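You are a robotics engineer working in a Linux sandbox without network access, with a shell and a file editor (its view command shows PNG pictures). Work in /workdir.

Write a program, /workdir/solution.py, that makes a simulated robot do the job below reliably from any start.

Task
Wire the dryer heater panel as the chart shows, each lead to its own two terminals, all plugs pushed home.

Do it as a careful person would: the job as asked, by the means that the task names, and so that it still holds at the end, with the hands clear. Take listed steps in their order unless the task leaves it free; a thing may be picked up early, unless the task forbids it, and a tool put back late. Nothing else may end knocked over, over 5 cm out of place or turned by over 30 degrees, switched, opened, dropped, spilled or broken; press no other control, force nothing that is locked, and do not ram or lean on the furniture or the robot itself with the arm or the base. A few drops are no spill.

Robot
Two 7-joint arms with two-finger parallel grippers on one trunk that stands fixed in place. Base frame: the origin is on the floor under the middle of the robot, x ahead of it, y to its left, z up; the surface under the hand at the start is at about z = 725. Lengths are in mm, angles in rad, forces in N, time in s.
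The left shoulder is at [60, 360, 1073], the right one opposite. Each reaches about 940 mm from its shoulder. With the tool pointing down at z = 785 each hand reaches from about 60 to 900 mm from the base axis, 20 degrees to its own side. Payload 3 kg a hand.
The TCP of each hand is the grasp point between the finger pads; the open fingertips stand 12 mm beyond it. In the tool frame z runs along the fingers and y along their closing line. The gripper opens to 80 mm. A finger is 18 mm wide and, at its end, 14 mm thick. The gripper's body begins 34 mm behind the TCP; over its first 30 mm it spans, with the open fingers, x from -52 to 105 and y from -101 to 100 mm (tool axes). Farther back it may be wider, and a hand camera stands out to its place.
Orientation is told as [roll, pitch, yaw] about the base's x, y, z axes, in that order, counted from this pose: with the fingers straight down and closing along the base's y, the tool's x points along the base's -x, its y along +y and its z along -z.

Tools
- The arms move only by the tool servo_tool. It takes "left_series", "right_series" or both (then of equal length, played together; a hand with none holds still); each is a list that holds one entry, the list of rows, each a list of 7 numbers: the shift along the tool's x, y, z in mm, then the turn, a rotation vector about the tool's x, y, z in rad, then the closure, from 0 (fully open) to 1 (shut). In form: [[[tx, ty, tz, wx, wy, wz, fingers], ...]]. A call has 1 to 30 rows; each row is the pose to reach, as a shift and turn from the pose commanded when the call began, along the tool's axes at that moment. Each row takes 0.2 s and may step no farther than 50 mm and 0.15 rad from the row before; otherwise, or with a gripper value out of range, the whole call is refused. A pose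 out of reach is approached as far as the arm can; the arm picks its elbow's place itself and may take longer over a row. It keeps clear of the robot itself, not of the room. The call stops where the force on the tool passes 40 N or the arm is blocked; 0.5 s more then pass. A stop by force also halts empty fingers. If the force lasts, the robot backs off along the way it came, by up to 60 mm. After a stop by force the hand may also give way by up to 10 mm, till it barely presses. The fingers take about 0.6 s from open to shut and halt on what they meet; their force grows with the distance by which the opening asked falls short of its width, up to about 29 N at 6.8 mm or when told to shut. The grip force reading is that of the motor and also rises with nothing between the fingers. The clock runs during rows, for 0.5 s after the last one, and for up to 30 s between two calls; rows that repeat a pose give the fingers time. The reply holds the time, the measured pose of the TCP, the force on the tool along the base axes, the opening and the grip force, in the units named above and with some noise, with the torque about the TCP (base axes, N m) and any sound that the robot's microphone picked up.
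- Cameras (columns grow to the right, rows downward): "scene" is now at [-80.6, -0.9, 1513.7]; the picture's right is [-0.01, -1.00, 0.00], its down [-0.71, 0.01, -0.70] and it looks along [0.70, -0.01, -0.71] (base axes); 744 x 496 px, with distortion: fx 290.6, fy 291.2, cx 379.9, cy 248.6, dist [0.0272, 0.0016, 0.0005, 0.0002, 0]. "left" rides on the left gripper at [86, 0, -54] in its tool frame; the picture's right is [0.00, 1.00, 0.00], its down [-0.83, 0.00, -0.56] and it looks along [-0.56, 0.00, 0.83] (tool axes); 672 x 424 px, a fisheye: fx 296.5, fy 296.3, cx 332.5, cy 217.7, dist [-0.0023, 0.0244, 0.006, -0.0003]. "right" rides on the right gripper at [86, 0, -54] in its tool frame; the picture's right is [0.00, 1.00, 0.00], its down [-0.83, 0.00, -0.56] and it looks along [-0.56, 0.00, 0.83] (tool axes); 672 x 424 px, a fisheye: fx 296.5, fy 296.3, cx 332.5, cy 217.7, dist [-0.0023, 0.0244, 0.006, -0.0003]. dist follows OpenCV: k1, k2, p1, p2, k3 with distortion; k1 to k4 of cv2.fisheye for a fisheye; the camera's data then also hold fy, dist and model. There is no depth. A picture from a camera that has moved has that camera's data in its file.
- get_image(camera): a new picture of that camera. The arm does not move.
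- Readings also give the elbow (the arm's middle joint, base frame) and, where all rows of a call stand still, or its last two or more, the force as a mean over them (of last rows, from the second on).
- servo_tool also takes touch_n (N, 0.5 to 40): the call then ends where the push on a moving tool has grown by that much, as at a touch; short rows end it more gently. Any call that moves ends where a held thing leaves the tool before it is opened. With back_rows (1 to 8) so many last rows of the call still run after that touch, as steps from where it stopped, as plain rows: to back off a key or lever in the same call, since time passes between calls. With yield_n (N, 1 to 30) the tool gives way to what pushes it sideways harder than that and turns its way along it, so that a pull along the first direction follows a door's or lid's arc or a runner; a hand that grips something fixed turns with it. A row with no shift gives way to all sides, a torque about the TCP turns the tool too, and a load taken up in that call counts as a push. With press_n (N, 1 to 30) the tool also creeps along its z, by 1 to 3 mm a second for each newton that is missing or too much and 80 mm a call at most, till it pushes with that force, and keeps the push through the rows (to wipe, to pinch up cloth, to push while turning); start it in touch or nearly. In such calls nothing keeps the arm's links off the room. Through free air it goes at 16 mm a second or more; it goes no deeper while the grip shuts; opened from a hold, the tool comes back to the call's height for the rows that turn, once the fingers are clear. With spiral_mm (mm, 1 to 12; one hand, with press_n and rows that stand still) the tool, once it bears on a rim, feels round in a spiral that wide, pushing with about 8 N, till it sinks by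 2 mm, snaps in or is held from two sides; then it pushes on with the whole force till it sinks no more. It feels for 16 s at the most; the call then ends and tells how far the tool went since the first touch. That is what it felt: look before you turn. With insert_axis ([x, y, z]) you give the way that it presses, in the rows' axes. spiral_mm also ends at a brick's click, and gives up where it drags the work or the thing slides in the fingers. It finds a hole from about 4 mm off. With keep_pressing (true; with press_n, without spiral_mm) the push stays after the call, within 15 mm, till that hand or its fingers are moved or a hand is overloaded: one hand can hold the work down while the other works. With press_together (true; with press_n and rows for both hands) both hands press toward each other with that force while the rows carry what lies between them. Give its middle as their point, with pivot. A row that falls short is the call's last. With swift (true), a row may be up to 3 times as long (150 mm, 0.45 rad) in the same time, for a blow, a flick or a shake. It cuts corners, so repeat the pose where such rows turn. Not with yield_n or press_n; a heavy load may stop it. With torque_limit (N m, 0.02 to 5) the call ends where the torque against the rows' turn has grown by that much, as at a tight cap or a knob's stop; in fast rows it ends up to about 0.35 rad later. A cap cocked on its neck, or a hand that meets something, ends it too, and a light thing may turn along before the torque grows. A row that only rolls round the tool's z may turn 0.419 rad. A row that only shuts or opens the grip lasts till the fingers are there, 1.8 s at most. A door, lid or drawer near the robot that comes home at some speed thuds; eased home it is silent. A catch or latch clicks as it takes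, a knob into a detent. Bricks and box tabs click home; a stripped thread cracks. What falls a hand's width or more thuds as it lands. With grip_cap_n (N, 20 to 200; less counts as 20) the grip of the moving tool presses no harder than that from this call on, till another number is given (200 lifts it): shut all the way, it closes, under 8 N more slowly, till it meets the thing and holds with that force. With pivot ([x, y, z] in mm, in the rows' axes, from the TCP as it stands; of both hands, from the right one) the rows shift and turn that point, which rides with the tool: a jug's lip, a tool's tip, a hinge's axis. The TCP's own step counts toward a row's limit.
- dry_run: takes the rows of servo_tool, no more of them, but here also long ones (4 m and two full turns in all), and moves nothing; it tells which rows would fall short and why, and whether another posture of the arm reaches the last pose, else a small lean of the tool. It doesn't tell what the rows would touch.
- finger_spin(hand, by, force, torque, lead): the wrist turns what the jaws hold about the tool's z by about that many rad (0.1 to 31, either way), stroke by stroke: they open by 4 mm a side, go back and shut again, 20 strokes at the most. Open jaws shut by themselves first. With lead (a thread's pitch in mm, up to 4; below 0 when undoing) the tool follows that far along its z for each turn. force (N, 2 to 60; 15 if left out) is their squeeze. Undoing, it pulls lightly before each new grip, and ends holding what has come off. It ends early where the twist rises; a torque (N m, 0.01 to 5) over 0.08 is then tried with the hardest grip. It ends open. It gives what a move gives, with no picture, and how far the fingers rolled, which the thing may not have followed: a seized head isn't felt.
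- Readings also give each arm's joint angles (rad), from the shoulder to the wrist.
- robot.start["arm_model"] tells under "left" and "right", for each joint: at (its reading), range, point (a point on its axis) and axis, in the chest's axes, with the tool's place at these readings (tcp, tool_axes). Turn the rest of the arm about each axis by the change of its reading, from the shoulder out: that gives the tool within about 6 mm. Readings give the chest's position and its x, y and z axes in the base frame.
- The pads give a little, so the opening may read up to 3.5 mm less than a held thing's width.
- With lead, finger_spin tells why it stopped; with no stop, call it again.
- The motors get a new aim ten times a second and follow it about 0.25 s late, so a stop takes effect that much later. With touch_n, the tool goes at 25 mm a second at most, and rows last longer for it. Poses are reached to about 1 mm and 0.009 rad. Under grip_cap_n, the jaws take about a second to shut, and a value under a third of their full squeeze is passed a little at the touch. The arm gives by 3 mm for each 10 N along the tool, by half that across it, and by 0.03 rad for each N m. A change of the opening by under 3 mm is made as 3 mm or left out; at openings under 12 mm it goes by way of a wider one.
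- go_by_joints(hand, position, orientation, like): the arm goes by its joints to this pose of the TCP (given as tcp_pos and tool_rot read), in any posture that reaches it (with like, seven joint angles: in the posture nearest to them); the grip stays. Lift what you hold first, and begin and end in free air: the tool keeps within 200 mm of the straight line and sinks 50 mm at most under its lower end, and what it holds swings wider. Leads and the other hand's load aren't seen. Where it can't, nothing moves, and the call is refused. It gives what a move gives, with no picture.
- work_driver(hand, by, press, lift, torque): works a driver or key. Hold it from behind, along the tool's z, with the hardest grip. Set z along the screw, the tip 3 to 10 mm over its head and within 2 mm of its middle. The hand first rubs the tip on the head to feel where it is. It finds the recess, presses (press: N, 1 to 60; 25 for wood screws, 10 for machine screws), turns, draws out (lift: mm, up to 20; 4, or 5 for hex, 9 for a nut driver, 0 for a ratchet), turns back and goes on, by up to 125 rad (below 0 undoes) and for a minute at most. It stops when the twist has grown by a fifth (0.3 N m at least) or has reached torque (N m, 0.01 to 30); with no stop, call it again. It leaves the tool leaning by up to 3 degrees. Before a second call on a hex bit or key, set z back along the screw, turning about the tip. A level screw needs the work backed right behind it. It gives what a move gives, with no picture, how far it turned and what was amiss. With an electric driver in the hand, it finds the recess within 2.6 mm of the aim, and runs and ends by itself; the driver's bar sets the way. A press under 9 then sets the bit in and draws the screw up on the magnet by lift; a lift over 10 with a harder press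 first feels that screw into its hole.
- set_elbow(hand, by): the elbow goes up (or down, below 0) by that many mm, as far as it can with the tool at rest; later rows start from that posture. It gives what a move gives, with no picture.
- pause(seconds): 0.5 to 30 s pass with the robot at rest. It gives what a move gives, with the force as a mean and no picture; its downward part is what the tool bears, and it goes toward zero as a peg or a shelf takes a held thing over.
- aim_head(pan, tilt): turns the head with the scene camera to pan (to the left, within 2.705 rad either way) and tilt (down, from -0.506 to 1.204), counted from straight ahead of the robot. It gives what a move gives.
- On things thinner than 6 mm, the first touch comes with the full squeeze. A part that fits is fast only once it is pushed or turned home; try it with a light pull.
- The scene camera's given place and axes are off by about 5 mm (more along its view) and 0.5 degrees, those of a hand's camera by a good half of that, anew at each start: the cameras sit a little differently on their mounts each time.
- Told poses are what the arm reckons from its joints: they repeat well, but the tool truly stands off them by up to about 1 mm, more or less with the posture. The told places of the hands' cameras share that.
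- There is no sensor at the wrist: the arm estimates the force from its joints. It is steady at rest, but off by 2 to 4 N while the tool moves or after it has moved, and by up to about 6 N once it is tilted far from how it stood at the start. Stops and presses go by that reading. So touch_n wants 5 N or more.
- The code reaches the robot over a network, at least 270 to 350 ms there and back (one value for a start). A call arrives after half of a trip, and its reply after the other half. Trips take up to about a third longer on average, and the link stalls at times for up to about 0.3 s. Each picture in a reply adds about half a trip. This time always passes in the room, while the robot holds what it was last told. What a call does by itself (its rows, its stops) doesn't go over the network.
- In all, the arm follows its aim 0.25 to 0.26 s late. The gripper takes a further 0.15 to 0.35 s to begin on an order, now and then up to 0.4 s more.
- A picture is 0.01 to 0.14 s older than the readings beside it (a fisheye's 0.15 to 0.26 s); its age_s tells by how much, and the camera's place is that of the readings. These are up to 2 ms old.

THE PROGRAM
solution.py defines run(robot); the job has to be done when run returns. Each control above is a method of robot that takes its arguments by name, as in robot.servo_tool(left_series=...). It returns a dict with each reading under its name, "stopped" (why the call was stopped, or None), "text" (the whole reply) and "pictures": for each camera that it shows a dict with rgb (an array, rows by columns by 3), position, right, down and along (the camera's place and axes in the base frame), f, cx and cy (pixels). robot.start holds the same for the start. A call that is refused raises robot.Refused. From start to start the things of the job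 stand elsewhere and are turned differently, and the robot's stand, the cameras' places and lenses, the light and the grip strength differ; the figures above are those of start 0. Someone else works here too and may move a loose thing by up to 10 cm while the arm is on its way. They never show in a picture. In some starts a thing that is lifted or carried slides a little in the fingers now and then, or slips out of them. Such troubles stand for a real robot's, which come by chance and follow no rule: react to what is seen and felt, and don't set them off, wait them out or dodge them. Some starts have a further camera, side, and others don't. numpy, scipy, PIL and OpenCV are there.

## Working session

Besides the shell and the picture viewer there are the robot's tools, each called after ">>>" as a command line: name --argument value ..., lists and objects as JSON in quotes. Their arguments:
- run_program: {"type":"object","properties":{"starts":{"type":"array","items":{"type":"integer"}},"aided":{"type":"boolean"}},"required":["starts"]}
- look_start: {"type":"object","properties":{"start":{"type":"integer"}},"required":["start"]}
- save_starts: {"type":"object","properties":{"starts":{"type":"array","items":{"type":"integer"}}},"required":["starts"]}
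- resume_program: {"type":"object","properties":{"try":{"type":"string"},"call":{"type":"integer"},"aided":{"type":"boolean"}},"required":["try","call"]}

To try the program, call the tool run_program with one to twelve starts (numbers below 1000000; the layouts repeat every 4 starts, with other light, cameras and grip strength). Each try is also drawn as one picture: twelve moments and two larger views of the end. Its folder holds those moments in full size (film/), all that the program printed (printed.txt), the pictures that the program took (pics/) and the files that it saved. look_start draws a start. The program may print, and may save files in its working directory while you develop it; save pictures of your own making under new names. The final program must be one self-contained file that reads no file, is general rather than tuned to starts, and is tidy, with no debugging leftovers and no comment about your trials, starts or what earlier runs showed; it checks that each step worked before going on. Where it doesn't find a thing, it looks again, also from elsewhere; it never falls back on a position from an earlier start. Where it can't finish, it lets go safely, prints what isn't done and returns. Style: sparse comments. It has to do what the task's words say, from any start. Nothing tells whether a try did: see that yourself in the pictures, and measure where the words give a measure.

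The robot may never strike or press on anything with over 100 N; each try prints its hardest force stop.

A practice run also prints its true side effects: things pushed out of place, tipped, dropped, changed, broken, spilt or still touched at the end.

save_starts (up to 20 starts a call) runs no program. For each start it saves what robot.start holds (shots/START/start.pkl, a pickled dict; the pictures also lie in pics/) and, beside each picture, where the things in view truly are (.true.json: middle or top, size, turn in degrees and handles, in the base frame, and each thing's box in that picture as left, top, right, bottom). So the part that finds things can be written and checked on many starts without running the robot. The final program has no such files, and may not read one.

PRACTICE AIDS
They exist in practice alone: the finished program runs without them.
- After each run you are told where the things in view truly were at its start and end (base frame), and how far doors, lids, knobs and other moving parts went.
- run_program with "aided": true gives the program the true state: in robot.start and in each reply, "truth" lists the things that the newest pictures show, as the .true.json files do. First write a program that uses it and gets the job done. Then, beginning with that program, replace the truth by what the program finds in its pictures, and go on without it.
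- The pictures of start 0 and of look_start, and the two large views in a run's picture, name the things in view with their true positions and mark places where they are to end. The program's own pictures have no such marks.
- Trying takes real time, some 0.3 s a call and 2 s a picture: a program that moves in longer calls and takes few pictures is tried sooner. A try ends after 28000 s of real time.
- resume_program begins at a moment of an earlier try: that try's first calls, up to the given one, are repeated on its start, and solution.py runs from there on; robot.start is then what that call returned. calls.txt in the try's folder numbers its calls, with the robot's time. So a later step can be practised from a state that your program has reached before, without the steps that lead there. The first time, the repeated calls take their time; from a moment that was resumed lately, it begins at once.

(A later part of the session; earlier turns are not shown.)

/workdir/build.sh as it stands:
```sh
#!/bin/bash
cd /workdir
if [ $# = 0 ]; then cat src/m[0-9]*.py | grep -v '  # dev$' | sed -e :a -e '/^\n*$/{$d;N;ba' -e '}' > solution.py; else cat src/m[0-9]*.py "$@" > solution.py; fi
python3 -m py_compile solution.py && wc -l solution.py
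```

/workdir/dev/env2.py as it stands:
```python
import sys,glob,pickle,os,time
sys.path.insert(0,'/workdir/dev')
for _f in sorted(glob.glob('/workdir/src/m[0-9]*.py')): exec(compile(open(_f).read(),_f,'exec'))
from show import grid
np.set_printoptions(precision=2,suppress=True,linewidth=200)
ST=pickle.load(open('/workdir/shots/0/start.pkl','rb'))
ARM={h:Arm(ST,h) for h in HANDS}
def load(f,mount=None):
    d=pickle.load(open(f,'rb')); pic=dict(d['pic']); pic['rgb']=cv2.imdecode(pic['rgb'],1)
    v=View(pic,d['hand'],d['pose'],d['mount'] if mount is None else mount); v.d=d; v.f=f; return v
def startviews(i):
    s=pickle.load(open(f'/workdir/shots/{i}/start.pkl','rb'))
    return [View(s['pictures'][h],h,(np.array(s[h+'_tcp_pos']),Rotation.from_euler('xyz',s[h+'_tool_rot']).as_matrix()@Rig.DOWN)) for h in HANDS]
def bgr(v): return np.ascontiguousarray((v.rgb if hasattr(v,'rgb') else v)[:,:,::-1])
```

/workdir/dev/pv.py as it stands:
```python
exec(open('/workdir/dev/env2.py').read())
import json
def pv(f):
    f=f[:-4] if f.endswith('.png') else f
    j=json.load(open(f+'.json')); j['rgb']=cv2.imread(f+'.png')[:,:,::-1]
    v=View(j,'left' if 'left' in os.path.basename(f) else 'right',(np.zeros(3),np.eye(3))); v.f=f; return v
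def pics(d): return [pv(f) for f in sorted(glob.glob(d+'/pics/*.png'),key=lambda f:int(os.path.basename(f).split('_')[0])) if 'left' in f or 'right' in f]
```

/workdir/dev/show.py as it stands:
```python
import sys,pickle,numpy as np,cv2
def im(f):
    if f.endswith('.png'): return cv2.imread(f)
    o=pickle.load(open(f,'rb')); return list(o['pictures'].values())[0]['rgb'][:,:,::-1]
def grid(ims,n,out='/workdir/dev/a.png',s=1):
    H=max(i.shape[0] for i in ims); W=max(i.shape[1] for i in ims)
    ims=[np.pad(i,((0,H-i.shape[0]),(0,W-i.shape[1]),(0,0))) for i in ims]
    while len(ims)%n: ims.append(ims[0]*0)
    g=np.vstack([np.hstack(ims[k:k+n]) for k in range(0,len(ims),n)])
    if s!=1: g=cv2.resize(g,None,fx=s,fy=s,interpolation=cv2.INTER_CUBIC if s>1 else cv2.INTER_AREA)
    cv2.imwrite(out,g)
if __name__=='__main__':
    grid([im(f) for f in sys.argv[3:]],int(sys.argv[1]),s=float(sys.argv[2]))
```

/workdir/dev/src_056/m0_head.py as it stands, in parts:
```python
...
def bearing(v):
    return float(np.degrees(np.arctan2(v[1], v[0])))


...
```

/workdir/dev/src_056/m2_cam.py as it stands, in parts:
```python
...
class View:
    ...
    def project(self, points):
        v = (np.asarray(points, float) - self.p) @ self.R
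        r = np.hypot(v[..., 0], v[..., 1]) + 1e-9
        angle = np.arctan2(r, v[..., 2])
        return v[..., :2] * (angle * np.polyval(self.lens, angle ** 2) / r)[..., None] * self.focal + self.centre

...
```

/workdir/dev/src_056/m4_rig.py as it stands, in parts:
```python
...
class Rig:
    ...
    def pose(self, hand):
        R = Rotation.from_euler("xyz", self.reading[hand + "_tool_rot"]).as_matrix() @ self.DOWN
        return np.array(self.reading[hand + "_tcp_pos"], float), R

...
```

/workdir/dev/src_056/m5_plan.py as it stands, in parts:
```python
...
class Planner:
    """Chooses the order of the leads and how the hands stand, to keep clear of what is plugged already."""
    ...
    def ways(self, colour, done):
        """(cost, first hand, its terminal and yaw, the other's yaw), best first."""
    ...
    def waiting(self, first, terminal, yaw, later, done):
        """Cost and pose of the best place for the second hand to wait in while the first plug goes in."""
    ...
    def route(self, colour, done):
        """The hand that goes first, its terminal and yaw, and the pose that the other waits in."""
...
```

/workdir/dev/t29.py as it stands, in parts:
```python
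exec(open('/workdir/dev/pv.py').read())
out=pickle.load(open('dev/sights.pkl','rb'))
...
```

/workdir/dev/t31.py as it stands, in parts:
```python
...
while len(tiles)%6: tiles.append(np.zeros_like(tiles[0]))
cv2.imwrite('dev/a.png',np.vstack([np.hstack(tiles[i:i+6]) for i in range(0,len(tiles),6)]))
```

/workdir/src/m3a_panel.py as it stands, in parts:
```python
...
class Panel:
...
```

View /workdir/runs/059_start509/film.png

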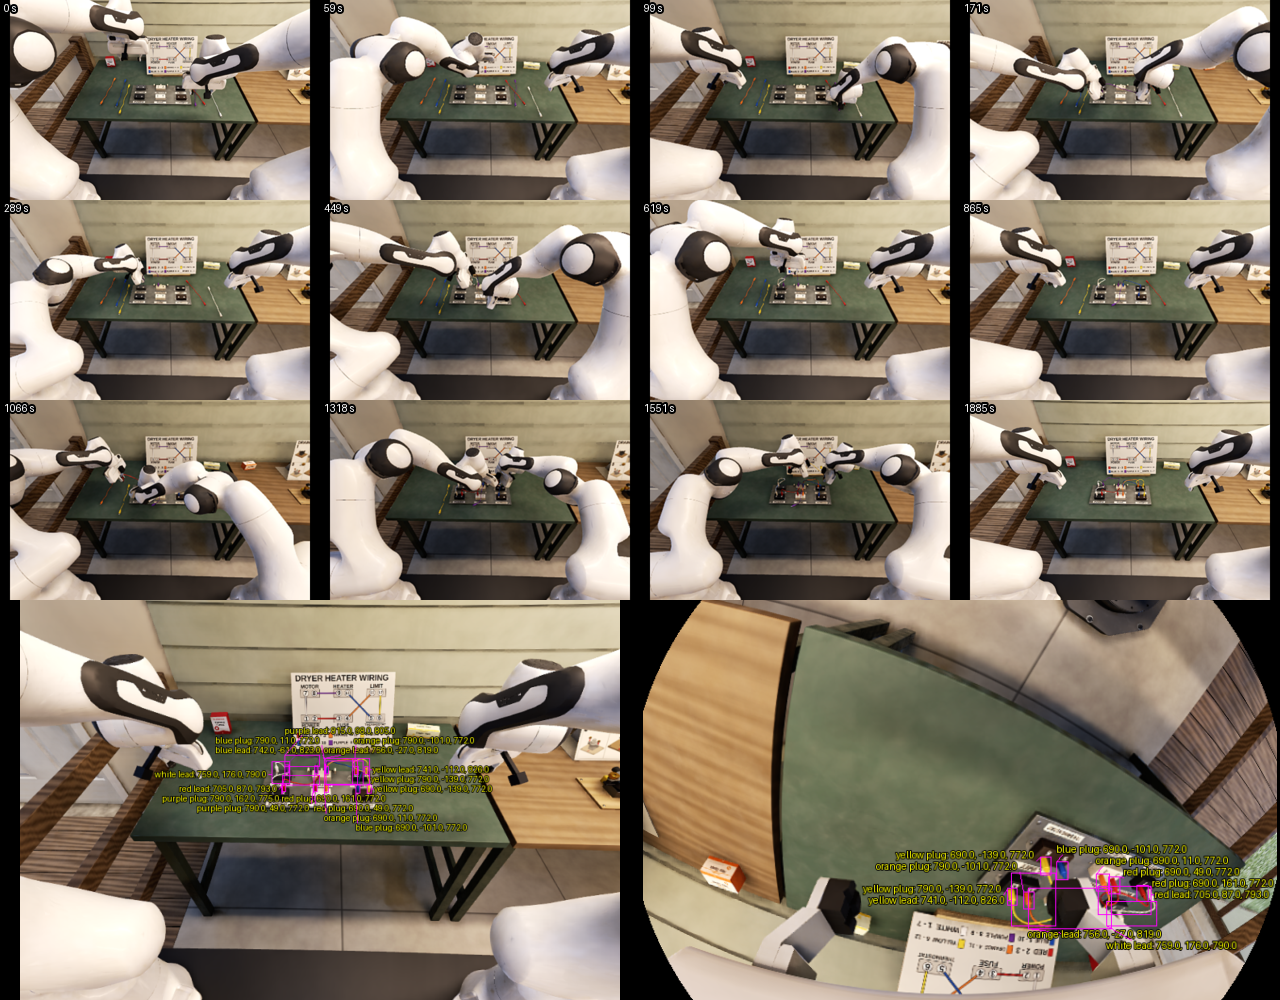

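```bash
cd /workdir; cat > dev/t32.py <<'EOF'
exec(open('/workdir/dev/pv.py').read())
d='runs/059_start509/pics/'
tiles=[]
for n in ('195_left','346_left','476_left','611_left','736_left','862_left','974_left','867_right','979_right'):
    v=pv(d+n); c=v.project([745,115,775]).astype(int); im=cv2.copyMakeBorder(bgr(v),100,100,100,100,0)[c[1]+100-90:c[1]+100+90,c[0]+100-120:c[0]+100+120]
    im=cv2.resize(im,None,fx=2,fy=2,interpolation=cv2.INTER_CUBIC); cv2.putText(im,n,(3,18),0,0.6,(0,255,255),2); tiles.append(im)
cv2.imwrite('dev/a.png',np.vstack([np.hstack(tiles[i:i+3]) for i in range(0,9,3)]))
EOF
python3 dev/t32.py
```

```text
(no output)
```

View /workdir/dev/a.png

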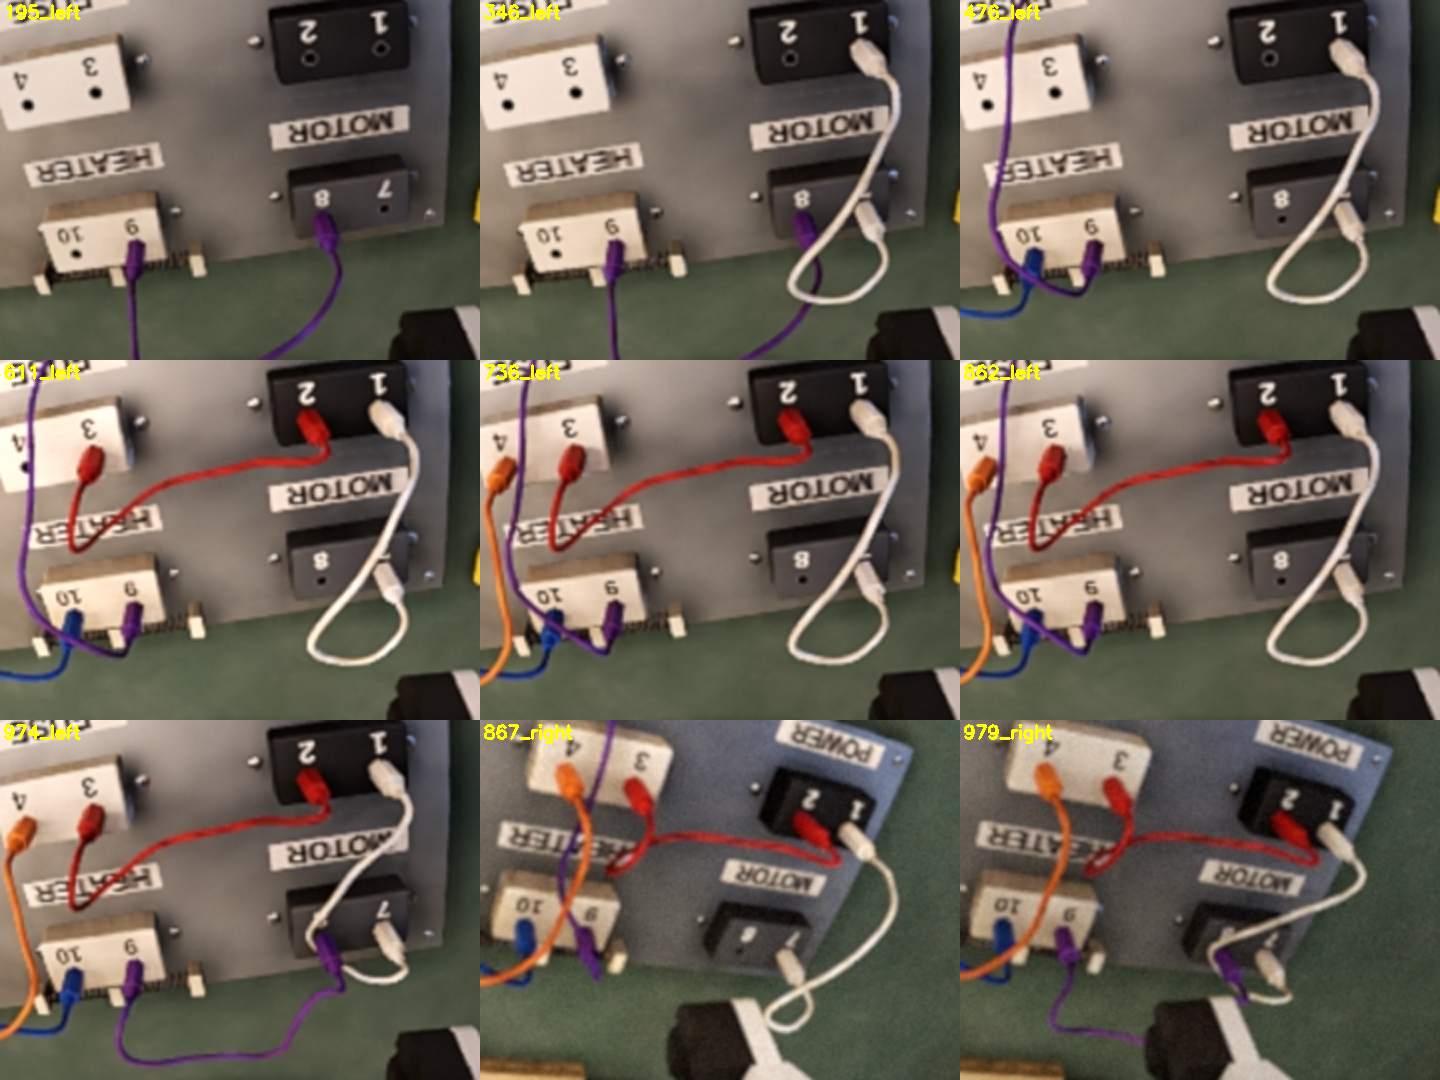

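```bash
cd /workdir; cat > dev/t33.py <<'EOF'
exec(open('/workdir/dev/pv.py').read())
import sys
d=sys.argv[1]+'/pics/'; tiles=[]
for n in sys.argv[2:]:
    im=bgr(pv(d+n)); cv2.putText(im,n,(3,18),0,0.6,(0,255,255),2); tiles.append(im)
if len(tiles)%2: tiles.append(np.zeros_like(tiles[0]))
cv2.imwrite('dev/a.png',np.vstack([np.hstack(tiles[i:i+2]) for i in range(0,len(tiles),2)]))
EOF
python3 dev/t33.py runs/059_start509 423_right 425_right 449_left 451_left 944_right 946_right
```

```text
(no output)
```

View /workdir/dev/a.png

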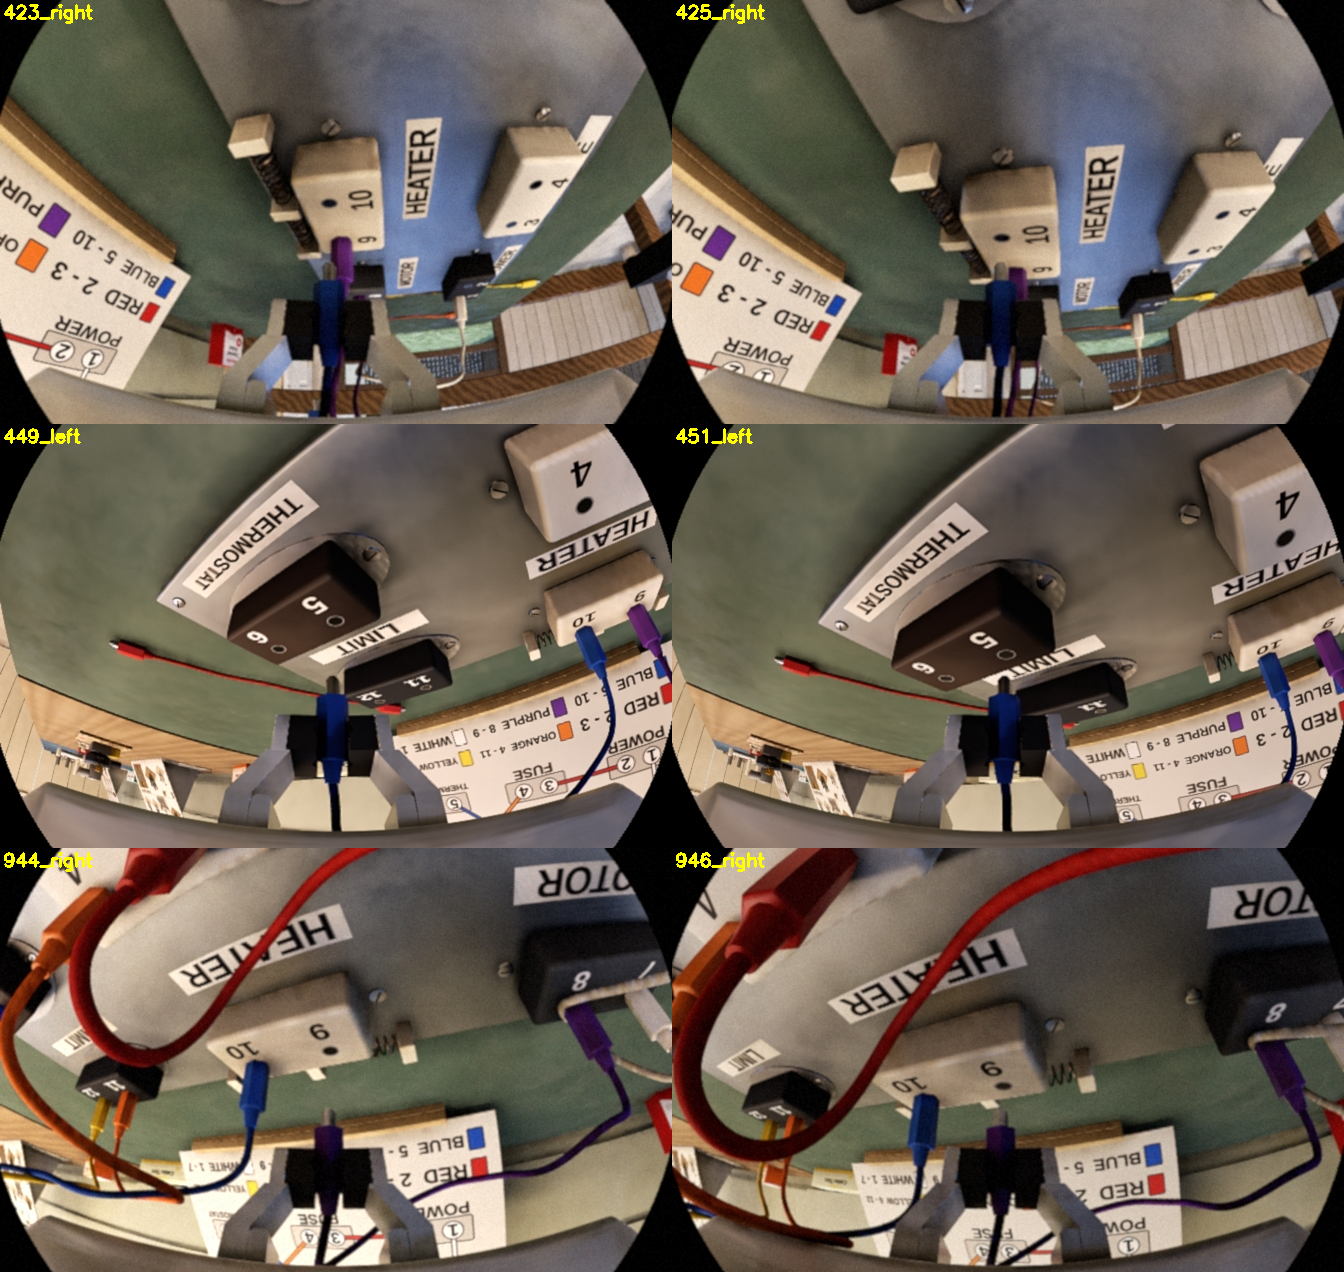

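```bash
cd /workdir; python3 - <<'EOF'
import glob,os
d='runs/059_start509'
calls=[l.split() for l in open(d+'/calls.txt')]
gi=[c for c in calls if c[3]=='get_image']
ps=sorted([os.path.basename(f)[:-4] for f in glob.glob(d+'/pics/*.png') if not os.path.basename(f).startswith('000')],key=lambda s:int(s.split('_')[0]))
m={int(c[0]):p for c,p in zip(gi,ps)}
for c in calls[380:446]: print(c[0],c[1],c[3][:5],m.get(int(c[0]),''),end=' | ')
EOF
cat > solution.py <<'EOF'
def run(robot):
    r=robot.start
    print({k:r[k] for k in r if k.endswith(('tcp_pos','tool_rot','gap','contact_force'))})
    robot.aim_head(pan=0.0,tilt=0.8)
    for c in ('side','scene','left','right'): robot.get_image(camera=c)
EOF
```

```text
381 790.3 servo  | 382 793.1 servo  | 383 796.5 servo  | 384 798.0 servo  | 385 799.4 servo  | 386 800.9 servo  | 387 802.1 servo  | 388 803.6 servo  | 389 804.9 servo  | 390 806.0 servo  | 391 807.8 servo  | 392 809.1 servo  | 393 810.4 servo  | 394 812.2 servo  | 395 816.3 servo  | 396 820.4 servo  | 397 822.1 go_by  | 398 827.6 servo  | 399 829.7 servo  | 400 830.0 get_i 449_left | 401 831.7 servo  | 402 832.0 get_i 451_left | 403 833.3 servo  | 404 837.4 servo  | 405 840.5 servo  | 406 842.0 servo  | 407 843.4 servo  | 408 844.9 servo  | 409 846.2 servo  | 410 847.6 servo  | 411 848.9 servo  | 412 850.5 servo  | 413 851.8 servo  | 414 853.5 servo  | 415 857.7 servo  | 416 862.0 servo  | 417 864.4 go_by  | 418 865.4 servo  | 419 866.5 servo  | 420 867.6 servo  | 421 868.6 servo  | 422 869.7 servo  | 423 870.8 servo  | 424 872.6 servo  | 425 875.3 go_by  | 426 875.6 get_i 476_left | 427 878.9 servo  | 428 879.9 go_by  | 429 881.8 servo  | 430 884.5 go_by  | 431 884.9 get_i 481_right | 432 888.7 servo  | 433 889.9 go_by  | 434 890.9 servo  | 435 893.5 go_by  | 436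 893.8 get_i 486_left | 437 896.6 go_by  | 438 897.7 servo  | 439 900.3 go_by  | 440 900.6 get_i 490_right | 441 903.0 go_by  | 442 904.2 servo  | 443 904.6 get_i 493_right | 444 907.4 servo  | 445 910.7 servo  | 446 912.1 servo  | 
```

>>> resume_program --try "runs/059_start509" --call 394

```text
start 509: the program ran to its end; ended at 816 s after 5 calls; force stops 1, the hardest at 40 N; side effects: heater blue lead a is still touched; picture: runs/060_start509/film.png
truly, at the start (base frame, mm): red lead middle [771.0, -229.0, 729.0]; red plug middle [646.0, -280.0, 730.0], turned -166.0 degrees; red plug middle [895.0, -177.0, 730.0], turned -156.0 degrees; orange lead middle [770.0, 430.0, 728.0]; orange plug middle [636.0, 444.0, 730.0], turned -180.0 degrees; orange plug middle [904.0, 416.0, 730.0], turned 167.0 degrees; yellow lead middle [689.0, 289.0, 728.0]; yellow plug middle [554.0, 296.0, 730.0], turned -177.0 degrees; yellow plug middle [823.0, 283.0, 730.0], turned 170.0 degrees; blue lead middle [754.0, 328.0, 728.0]; blue plug middle [619.0, 333.0, 730.0], turned -175.0 degrees; blue plug middle [888.0, 324.0, 730.0], turned 172.0 degrees; purple lead middle [765.0, -235.0, 728.0]; purple plug middle [632.0, -218.0, 730.0], turned -171.0 degrees; purple plug middle [898.0, -251.0, 730.0], turned 172.0 degrees; white lead middle [678.0, -359.0, 728.0]
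truly, at the end (base frame, mm): red lead middle [767.0, -239.0, 728.0]; red plug middle [640.0, -284.0, 730.0], turned -159.0 degrees; red plug middle [889.0, -182.0, 730.0], turned -158.0 degrees; orange lead middle [770.0, 430.0, 728.0]; orange plug middle [636.0, 444.0, 730.0], turned -180.0 degrees; orange plug middle [904.0, 416.0, 730.0], turned 167.0 degrees; yellow lead middle [689.0, 289.0, 728.0]; yellow plug middle [554.0, 296.0, 730.0], turned -177.0 degrees; yellow plug middle [823.0, 283.0, 730.0], turned 170.0 degrees; blue lead middle [812.0, 73.0, 873.0]; blue plug middle [823.0, 137.0, 870.0], turned -92.0 degrees; blue plug middle [790.0, 11.0, 772.0], turned -101.0 degrees; purple lead middle [791.0, 98.0, 842.0]; purple plug middle [790.0, 49.0, 772.0], turned 72.0 degrees; purple plug middle [790.0, 161.0, 772.0], turned 63.0 degrees; white lead middle [748.0, 175.0, 828.0]
{'left_tcp_pos': [823.4, 139.3, 880.2], 'left_tool_rot': [0.0, -0.412, -1.398], 'left_contact_force': [-1.4, 0.7, -1.0], 'left_finger_gap': 10.9, 'right_tcp_pos': [788.7, 5.7, 782.3], 'right_tool_rot': [-0.009, -0.417, 1.396], 'right_contact_force': [0.4, 1.4, 0.7], 'right_finger_gap': 21.9}
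```

>>> resume_program --try "runs/059_start509" --call 395

```text
start 509: the program ran to its end; ended at 820 s after 5 calls; force stops 0; side effects: heater blue lead a is still touched; picture: runs/061_start509/film.png
truly, at the start (base frame, mm): red lead middle [771.0, -229.0, 729.0]; red plug middle [646.0, -280.0, 730.0], turned -166.0 degrees; red plug middle [895.0, -177.0, 730.0], turned -156.0 degrees; orange lead middle [770.0, 430.0, 728.0]; orange plug middle [636.0, 444.0, 730.0], turned -180.0 degrees; orange plug middle [904.0, 416.0, 730.0], turned 167.0 degrees; yellow lead middle [689.0, 289.0, 728.0]; yellow plug middle [554.0, 296.0, 730.0], turned -177.0 degrees; yellow plug middle [823.0, 283.0, 730.0], turned 170.0 degrees; blue lead middle [754.0, 328.0, 728.0]; blue plug middle [619.0, 333.0, 730.0], turned -175.0 degrees; blue plug middle [888.0, 324.0, 730.0], turned 172.0 degrees; purple lead middle [765.0, -235.0, 728.0]; purple plug middle [632.0, -218.0, 730.0], turned -171.0 degrees; purple plug middle [898.0, -251.0, 730.0], turned 172.0 degrees; white lead middle [678.0, -359.0, 728.0]
truly, at the end (base frame, mm): red lead middle [767.0, -239.0, 728.0]; red plug middle [640.0, -284.0, 730.0], turned -159.0 degrees; red plug middle [889.0, -182.0, 730.0], turned -158.0 degrees; orange lead middle [770.0, 430.0, 728.0]; orange plug middle [636.0, 444.0, 730.0], turned -180.0 degrees; orange plug middle [904.0, 416.0, 730.0], turned 167.0 degrees; yellow lead middle [689.0, 289.0, 728.0]; yellow plug middle [554.0, 296.0, 730.0], turned -177.0 degrees; yellow plug middle [823.0, 283.0, 730.0], turned 170.0 degrees; blue lead middle [812.0, 73.0, 873.0]; blue plug middle [823.0, 137.0, 870.0], turned -92.0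 degrees; blue plug middle [790.0, 11.0, 772.0], turned -101.0 degrees; purple lead middle [791.0, 98.0, 842.0]; purple plug middle [790.0, 49.0, 772.0], turned 72.0 degrees; purple plug middle [790.0, 161.0, 772.0], turned 63.0 degrees; white lead middle [748.0, 175.0, 828.0]
{'left_tcp_pos': [823.4, 139.3, 880.1], 'left_tool_rot': [0.0, -0.412, -1.398], 'left_contact_force': [-0.9, 0.6, -0.8], 'left_finger_gap': 10.9, 'right_tcp_pos': [785.6, -13.1, 949.9], 'right_tool_rot': [-0.009, -0.417, 1.396], 'right_contact_force': [0.4, 0.5, 0.0], 'right_finger_gap': 21.9}
```

>>> resume_program --try "runs/059_start509" --call 397

```text
start 509: the program ran to its end; ended at 826 s after 5 calls; force stops 0; side effects: heater blue lead a is still touched; picture: runs/062_start509/film.png
truly, at the start (base frame, mm): red lead middle [771.0, -229.0, 729.0]; red plug middle [646.0, -280.0, 730.0], turned -166.0 degrees; red plug middle [895.0, -177.0, 730.0], turned -156.0 degrees; orange lead middle [770.0, 430.0, 728.0]; orange plug middle [636.0, 444.0, 730.0], turned -180.0 degrees; orange plug middle [904.0, 416.0, 730.0], turned 167.0 degrees; yellow lead middle [689.0, 289.0, 728.0]; yellow plug middle [554.0, 296.0, 730.0], turned -177.0 degrees; yellow plug middle [823.0, 283.0, 730.0], turned 170.0 degrees; blue lead middle [754.0, 328.0, 728.0]; blue plug middle [619.0, 333.0, 730.0], turned -175.0 degrees; blue plug middle [888.0, 324.0, 730.0], turned 172.0 degrees; purple lead middle [765.0, -235.0, 728.0]; purple plug middle [632.0, -218.0, 730.0], turned -171.0 degrees; purple plug middle [898.0, -251.0, 730.0], turned 172.0 degrees; white lead middle [678.0, -359.0, 728.0]
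truly, at the end (base frame, mm): red lead middle [767.0, -239.0, 728.0]; red plug middle [640.0, -284.0, 730.0], turned -159.0 degrees; red plug middle [889.0, -182.0, 730.0], turned -158.0 degrees; orange lead middle [770.0, 430.0, 728.0]; orange plug middle [636.0, 444.0, 730.0], turned -180.0 degrees; orange plug middle [904.0, 416.0, 730.0], turned 167.0 degrees; yellow lead middle [689.0, 289.0, 728.0]; yellow plug middle [554.0, 296.0, 730.0], turned -177.0 degrees; yellow plug middle [823.0, 283.0, 730.0], turned 170.0 degrees; blue lead middle [812.0, 72.0, 873.0]; blue plug middle [823.0, 136.0, 870.0], turned -92.0 degrees; blue plug middle [790.0, 11.0, 772.0], turned -101.0 degrees; purple lead middle [791.0, 98.0, 842.0]; purple plug middle [790.0, 49.0, 772.0], turned 72.0 degrees; purple plug middle [790.0, 161.0, 772.0], turned 63.0 degrees; white lead middle [748.0, 175.0, 828.0]
{'left_tcp_pos': [823.2, 138.9, 880.0], 'left_tool_rot': [0.0, -0.412, -1.398], 'left_contact_force': [-1.3, 0.1, -0.8], 'left_finger_gap': 10.9, 'right_tcp_pos': [520.0, -380.0, 1000.3], 'right_tool_rot': [0.002, -0.091, 0.44], 'right_contact_force': [1.7, 1.1, -0.2], 'right_finger_gap': 21.9}
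```

>>> resume_program --try "runs/059_start509" --call 398

```text
start 509: the program ran to its end; ended at 831 s after 5 calls; force stops 0; side effects: heater blue lead a is still touched; picture: runs/063_start509/film.png
truly, at the start (base frame, mm): red lead middle [771.0, -229.0, 729.0]; red plug middle [646.0, -280.0, 730.0], turned -166.0 degrees; red plug middle [895.0, -177.0, 730.0], turned -156.0 degrees; orange lead middle [770.0, 430.0, 728.0]; orange plug middle [636.0, 444.0, 730.0], turned -180.0 degrees; orange plug middle [904.0, 416.0, 730.0], turned 167.0 degrees; yellow lead middle [689.0, 289.0, 728.0]; yellow plug middle [554.0, 296.0, 730.0], turned -177.0 degrees; yellow plug middle [823.0, 283.0, 730.0], turned 170.0 degrees; blue lead middle [754.0, 328.0, 728.0]; blue plug middle [619.0, 333.0, 730.0], turned -175.0 degrees; blue plug middle [888.0, 324.0, 730.0], turned 172.0 degrees; purple lead middle [765.0, -235.0, 728.0]; purple plug middle [632.0, -218.0, 730.0], turned -171.0 degrees; purple plug middle [898.0, -251.0, 730.0], turned 172.0 degrees; white lead middle [678.0, -359.0, 728.0]
truly, at the end (base frame, mm): red lead middle [767.0, -239.0, 728.0]; red plug middle [640.0, -284.0, 730.0], turned -159.0 degrees; red plug middle [889.0, -182.0, 730.0], turned -158.0 degrees; orange lead middle [770.0, 430.0, 728.0]; orange plug middle [636.0, 444.0, 730.0], turned -180.0 degrees; orange plug middle [904.0, 416.0, 730.0], turned 167.0 degrees; yellow lead middle [689.0, 289.0, 728.0]; yellow plug middle [554.0, 296.0, 730.0], turned -177.0 degrees; yellow plug middle [823.0, 283.0, 730.0], turned 170.0 degrees; blue lead middle [746.0, -49.0, 859.0]; blue plug middle [689.0, -100.0, 840.0], turned -52.0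 degrees; blue plug middle [790.0, 11.0, 772.0], turned -101.0 degrees; purple lead middle [709.0, 35.0, 799.0]; purple plug middle [789.0, 48.0, 773.0], turned 73.0 degrees; purple plug middle [622.0, 76.0, 736.0], turned -156.0 degrees; white lead middle [748.0, 175.0, 828.0]
{'left_tcp_pos': [688.0, -98.4, 850.5], 'left_tool_rot': [-0.002, -0.414, -0.704], 'left_contact_force': [-2.1, 0.5, -1.5], 'left_finger_gap': 10.9, 'right_tcp_pos': [520.0, -380.0, 1000.4], 'right_tool_rot': [0.002, -0.091, 0.438], 'right_contact_force': [0.9, 0.5, -0.8], 'right_finger_gap': 21.9}
```

```bash
cd /workdir; ./build.sh; cat src/m1_arm.py | sed -n '/^def clearance/,$p'; grep -n -B3 -A12 'GRIPPER\|BOXES' src/m1_arm.py | head -50; python3 - <<'EOF'
import cv2,glob,numpy as np
t=[]
for r in ('062','063'):
    for c in ('side','left'):
        f=sorted(glob.glob(f'/workdir/runs/{r}_start509/pics/*_{c}.png'))[-1]; im=cv2.imread(f)
        t.append(cv2.resize(im,(672,448)))
cv2.imwrite('/workdir/dev/a.png',np.vstack([np.hstack(t[:2]),np.hstack(t[2:])]))
EOF
```

```text
1433 solution.py
def clearance(pose, points, gap=12.0):
    """Signed distance of each point from the gripper."""
    boxes, local = hull(gap), ((points - pose[0]) @ pose[1])[:, None]
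    out = np.maximum(boxes[:, 0] - local, local - boxes[:, 1])
    return (norm(np.maximum(out, 0)) + np.minimum(out.max(-1), 0)).min(-1)


def skin(pose, gap=12.0):
    """Points on the edges of the gripper's boxes."""
    shares = np.array([s for s in itertools.product(np.linspace(0, 1, 5), repeat=3)
                       if sum(v in (0, 1) for v in s) >= 2])
    boxes = hull(gap)[:, None]
    return (boxes[:, :, 0] + shares * (boxes[:, :, 1] - boxes[:, :, 0])).reshape(-1, 3) @ pose[1].T + pose[0]


def hands_apart(a, b):
    return min(clearance(a, skin(b)).min(), clearance(b, skin(a)).min())
```

View /workdir/dev/a.png

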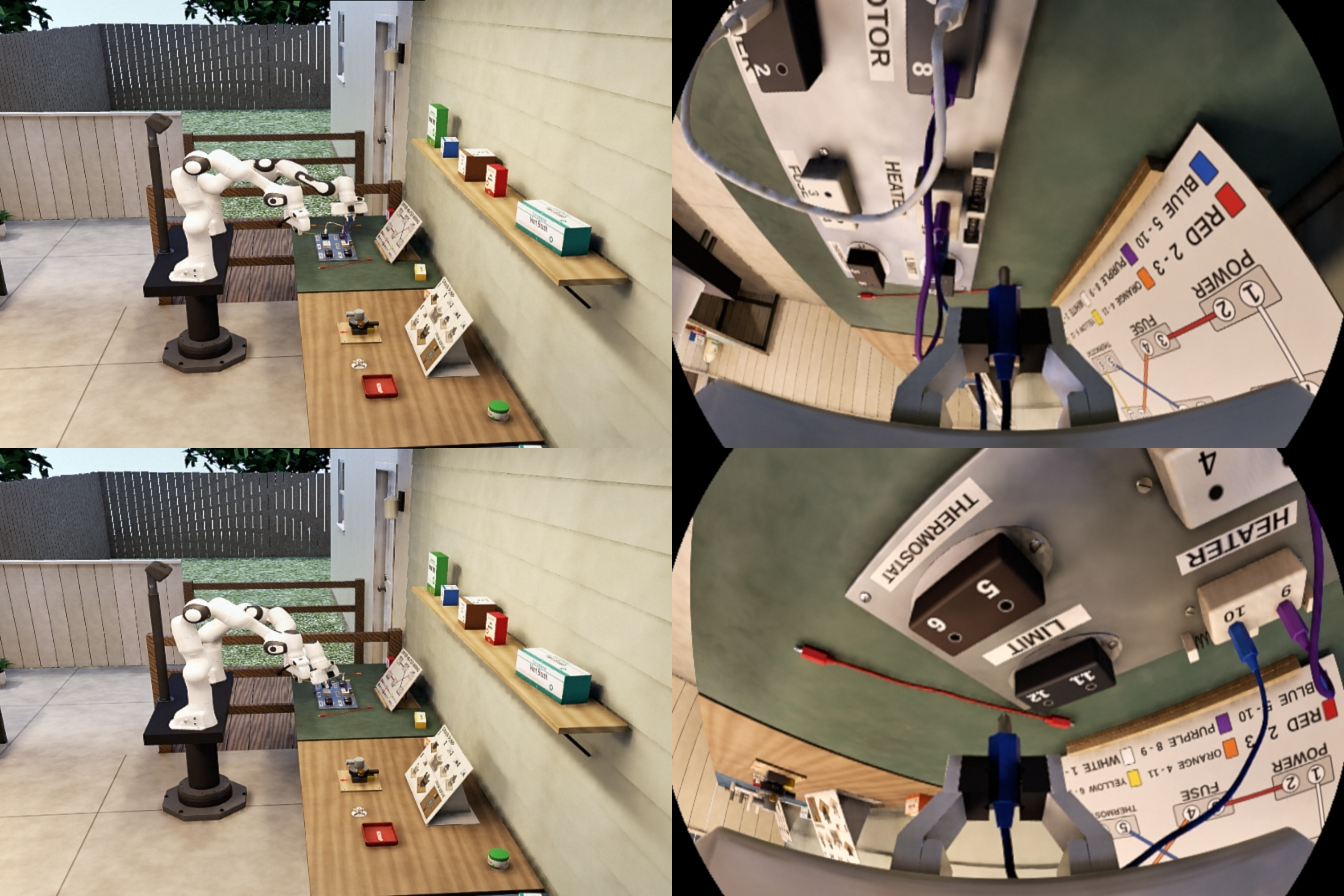

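```bash
cd /workdir; cat > dev/t34.py <<'EOF'
import glob,re,numpy as np
np.set_printoptions(precision=1,suppress=True,linewidth=200)
rows=[]
for f in sorted(glob.glob('/workdir/runs/05[4578]_*/log.txt')):
    L=[]
    for l in open(f):
        m=re.match(r'(\d+) (\w+) \[(.*?)\] F\[(.*?)\] (\S+) (.*)',l)
        if m: L.append((int(m[1]),m[2],np.array(m[3].split(),float),np.array(m[4].split(),float),m[5],m[6]))
    for i,r in enumerate(L):
        if 'snap' in r[5]:
            j=i
            while not L[j+1][4].startswith('fingers'): j+=1
            rows.append((L[i-1][2][2]-L[j][2][2],L[i-1][3][2],L[j][2][2],r[2][2]-L[j][2][2],r[4][:5],f[14:26],r[0]))
a=np.array([r[:4] for r in rows]); print(len(a)); print('drop',np.percentile(a[:,0],[0,1,5,50,95,100])); print('force before',np.percentile(a[:,1],[0,5,50,95,100])); print('end z',np.percentile(a[:,2],[0,1,5,50,95,99,100])); print('after snap',np.percentile(a[:,3],[0,50,95,100]))
print({k:sum(r[4]==k for r in rows) for k in set(r[4] for r in rows)})
for r in sorted(rows)[:8]: print(np.array(r[:4]),r[4:])
EOF
python3 dev/t34.py
cat > dev/t35.py <<'EOF'
exec(open('/workdir/dev/env2.py').read())
W=dict(red=(1,2),orange=(3,10),yellow=(5,11),blue=(4,9),purple=(7,8),white=(0,6))
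import collections
out=pickle.load(open('dev/sights.pkl','rb')); C=collections.Counter()
for d,c,yaw,m,got in out: C[tuple(t+1 for t,_,_ in got[::2])]+=1
for k,v in C.items(): print(v,k)
t=time.time(); P=Planner(ARM,Panel([740,29.8,762],0),W); print('init',time.time()-t)
for order in (P.order([]),('purple','white','blue','red','orange','yellow')):
    done=[]; tot=0
    for c in order:
        t=time.time(); w=P.ways(c,done)[0]; first,a,yaw,pose=P.route(c,done); tot+=w[0]
        print(c,'ways %.2f'%w[0],first,a+1,yaw,'later',w[4],'wait',pose[0],'%.0f'%bearing(-pose[1][:,0]),'%.2f'%P.waiting(first,a,yaw,w[4],done)[0],'%.2fs'%(time.time()-t)); done.append(c)
    print(tot)
EOF
python3 dev/t35.py; sed -n '/^class Arm/,/^def clearance/p' src/m1_arm.py
```

```text
336
drop [1.8 3.3 3.7 4.4 7.4 9.8]
force before [-0.5  4.2 12.8 18.5 21.5]
end z [778.4 779.6 780.8 783.1 785.  785.8 786.4]
after snap [-0.1  0.   1.1  2.2]
{'press': 317, 'probe': 19}
[  1.8  20.7 781.9   0.1] ('press', '058_start411', 380)
[  3.   11.3 785.1   0. ] ('press', '058_start405', 797)
[  3.2   5.2 784.1   1.8] ('press', '055_start217', 271)
[  3.2  10.5 783.2   0.1] ('press', '055_start217', 250)
[  3.5  12.4 783.8   0. ] ('press', '055_start219', 790)
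[  3.5  16.4 783.8   0. ] ('press', '054_start211', 230)
[  3.5  17.9 784.1   0. ] ('press', '054_start200', 752)
[  3.5  18.6 784.3   0.1] ('press', '054_start215', 560)
39 (9, 8, 10, 5, 7, 1, 2, 3, 11, 4, 12, 6)
1 ()
init 2.095818281173706
purple ways 0.05 right 9 70.0 later 70.0 wait [755.82 177.37 881.27] -80 0.51 0.38s
blue ways 0.30 right 10 80.0 later 110.0 wait [723.47 126.03 881.27] -60 0.59 0.37s
white ways 0.11 left 7 -90.0 later 10.0 wait [723.47  83.57 881.27] 60 0.19 0.47s
red ways 0.92 right 2 30.0 later -0.0 wait [724.18 289.37 881.27] -100 0.79 0.64s
orange ways 1.65 right 11 110.0 later 110.0 wait [695.74  -7.32 881.27] -40 0.53 0.48s
yellow ways 0.31 right 12 90.0 later 30.0 wait [696.55 -44.63 881.27] -60 0.44 0.52s
3.332664899806729
purple ways 0.05 right 9 70.0 later 70.0 wait [755.82 177.37 881.27] -80 0.51 0.36s
white ways 0.11 left 7 -90.0 later 10.0 wait [723.47  83.57 881.27] 60 0.19 0.37s
blue ways 0.30 right 10 80.0 later 110.0 wait [823.12 139.37 881.27] -80 0.70 0.41s
red ways 0.92 right 2 30.0 later -0.0 wait [724.18 289.37 881.27] -100 0.79 0.56s
orange ways 1.65 right 11 110.0 later 110.0 wait [695.74  -7.32 881.27] -40 0.53 0.48s
yellow ways 0.31 right 12 90.0 later 30.0 wait [696.55 -44.63 881.27] -60 0.44 0.51s
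3.332664899806729
class Arm:
    """Kinematics of one arm."""

    REST = np.array([0.1, 0.5, 0.2, 1.9, 0.0, 1.0, -0.6])
    EASE = np.array([0.7, 0.2, 0.7, 0.1, 0.25, 0.5, 0.03])

    def __init__(self, start, hand):
        model = start["arm_model"][hand]
        axes, origin = np.array(start["chest axes"]).T, np.array(start["chest position"])
        self.at = np.array(model["at"])
        self.low, self.high = np.array(model["range"]).T
        self.points = np.array(model["point"]) @ axes.T + origin
        self.axes = unit(model["axis"]) @ axes.T
        self.tcp = axes @ np.array(model["tcp"]) + origin
        self.R = Rotation.from_matrix(axes @ np.array(model["tool_axes"]).T).as_matrix()
        self.cross = np.array([np.cross(np.eye(3), a) for a in self.axes])

    def forward(self, q):
        angle = (q - self.at)[:, None, None]
        turns = np.eye(3) + np.sin(angle) * self.cross + (1 - np.cos(angle)) * self.cross @ self.cross
        R, shift, points, axes = np.eye(3), np.zeros(3), np.zeros((7, 3)), np.zeros((7, 3))
        for i in range(7):
            points[i], axes[i] = R @ self.points[i] + shift, R @ self.axes[i]
            R = R @ turns[i]
            shift = points[i] - R @ self.points[i]
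        return R @ self.tcp + shift, R @ self.R, points, axes

    def solve(self, p, R):
        """An easy posture that reaches the pose, or None."""
        q, low, high = self.REST.copy(), self.low + 0.35, self.high - 0.35
        low[3] = 0.6
        for i in range(60):
            tcp, now, points, axes = self.forward(q)
            error = np.r_[(p - tcp) / 300, cv2.Rodrigues(R @ now.T)[0].ravel()]
            J = np.r_[np.cross(axes, tcp - points).T / 300, axes.T]
            over, weight = q - np.clip(q, low, high), min(1e5, 30 * 2.0 ** i)
            damping = self.EASE + 20 * (over != 0) + 0.5 + 0.05 * weight * norm(error)
            step = np.linalg.solve(weight * J.T @ J + np.diag(damping),
                                   weight * J.T @ error - self.EASE * (q - self.REST) - 20 * over)
            size = np.abs(step).max() + 1e-12
            q = np.clip(q + step * min(1, 0.4 / size), self.low + 0.03, self.high - 0.03)
            if i > 12 and size < 2e-3:
                break
        return q if norm(error) < 2e-3 else None

    def strain(self, p, R):
        """How near to its limits the arm is in this pose; inf if out of reach."""
        q = self.solve(p, R)
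        if q is None:
            return np.inf
        room = np.minimum(q - self.low, self.high - q)
        room[3] = min(room[3], q[3] - 0.45)
        return float(np.sum(np.maximum(0, 0.45 - room) ** 2) * 10 + 0.1 * self.EASE @ (q - self.REST) ** 2)

    def within_reach(self, p, R):
        """The pose, drawn in toward the robot as far as is needed to reach it with ease."""
        for back in range(0, 200, 15):
            q = self.solve(p - [back, 0, 0], R)
            if q is not None and q[3] > 0.65:
                return p - [back, 0, 0], R
        return p, R

    def links(self, p, R):
        """Points along the forearm and the wrist in this pose."""
        q = self.solve(p, R)
        points = self.forward(self.REST if q is None else q)[2]
        corners = np.array([points[3], points[4], p - R[:, 2] * 207, points[6]])
        return np.linspace(corners[:-1], corners[1:], 8).reshape(-1, 3)


def hull(gap):
    """The gripper as boxes (low corner, high corner) in the tool frame."""
    tip, root = gap / 2 + 14, gap / 2 + 27
    return np.array([[[-9, -tip, -5], [9, tip, 12]], [[-10, -root, -34], [10, root, -5]],
                     [[-21, -101, -100], [21, 101, -34]], [[-52, -16, -81], [-21, 16, -42]],
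                     [[72, -15, -79], [100, 15, -46]], [[21, -15, -100], [107, 15, -62]],
                     [[-46, -46, -290], [46, 46, -100]]], float)


def clearance(pose, points, gap=12.0):
```

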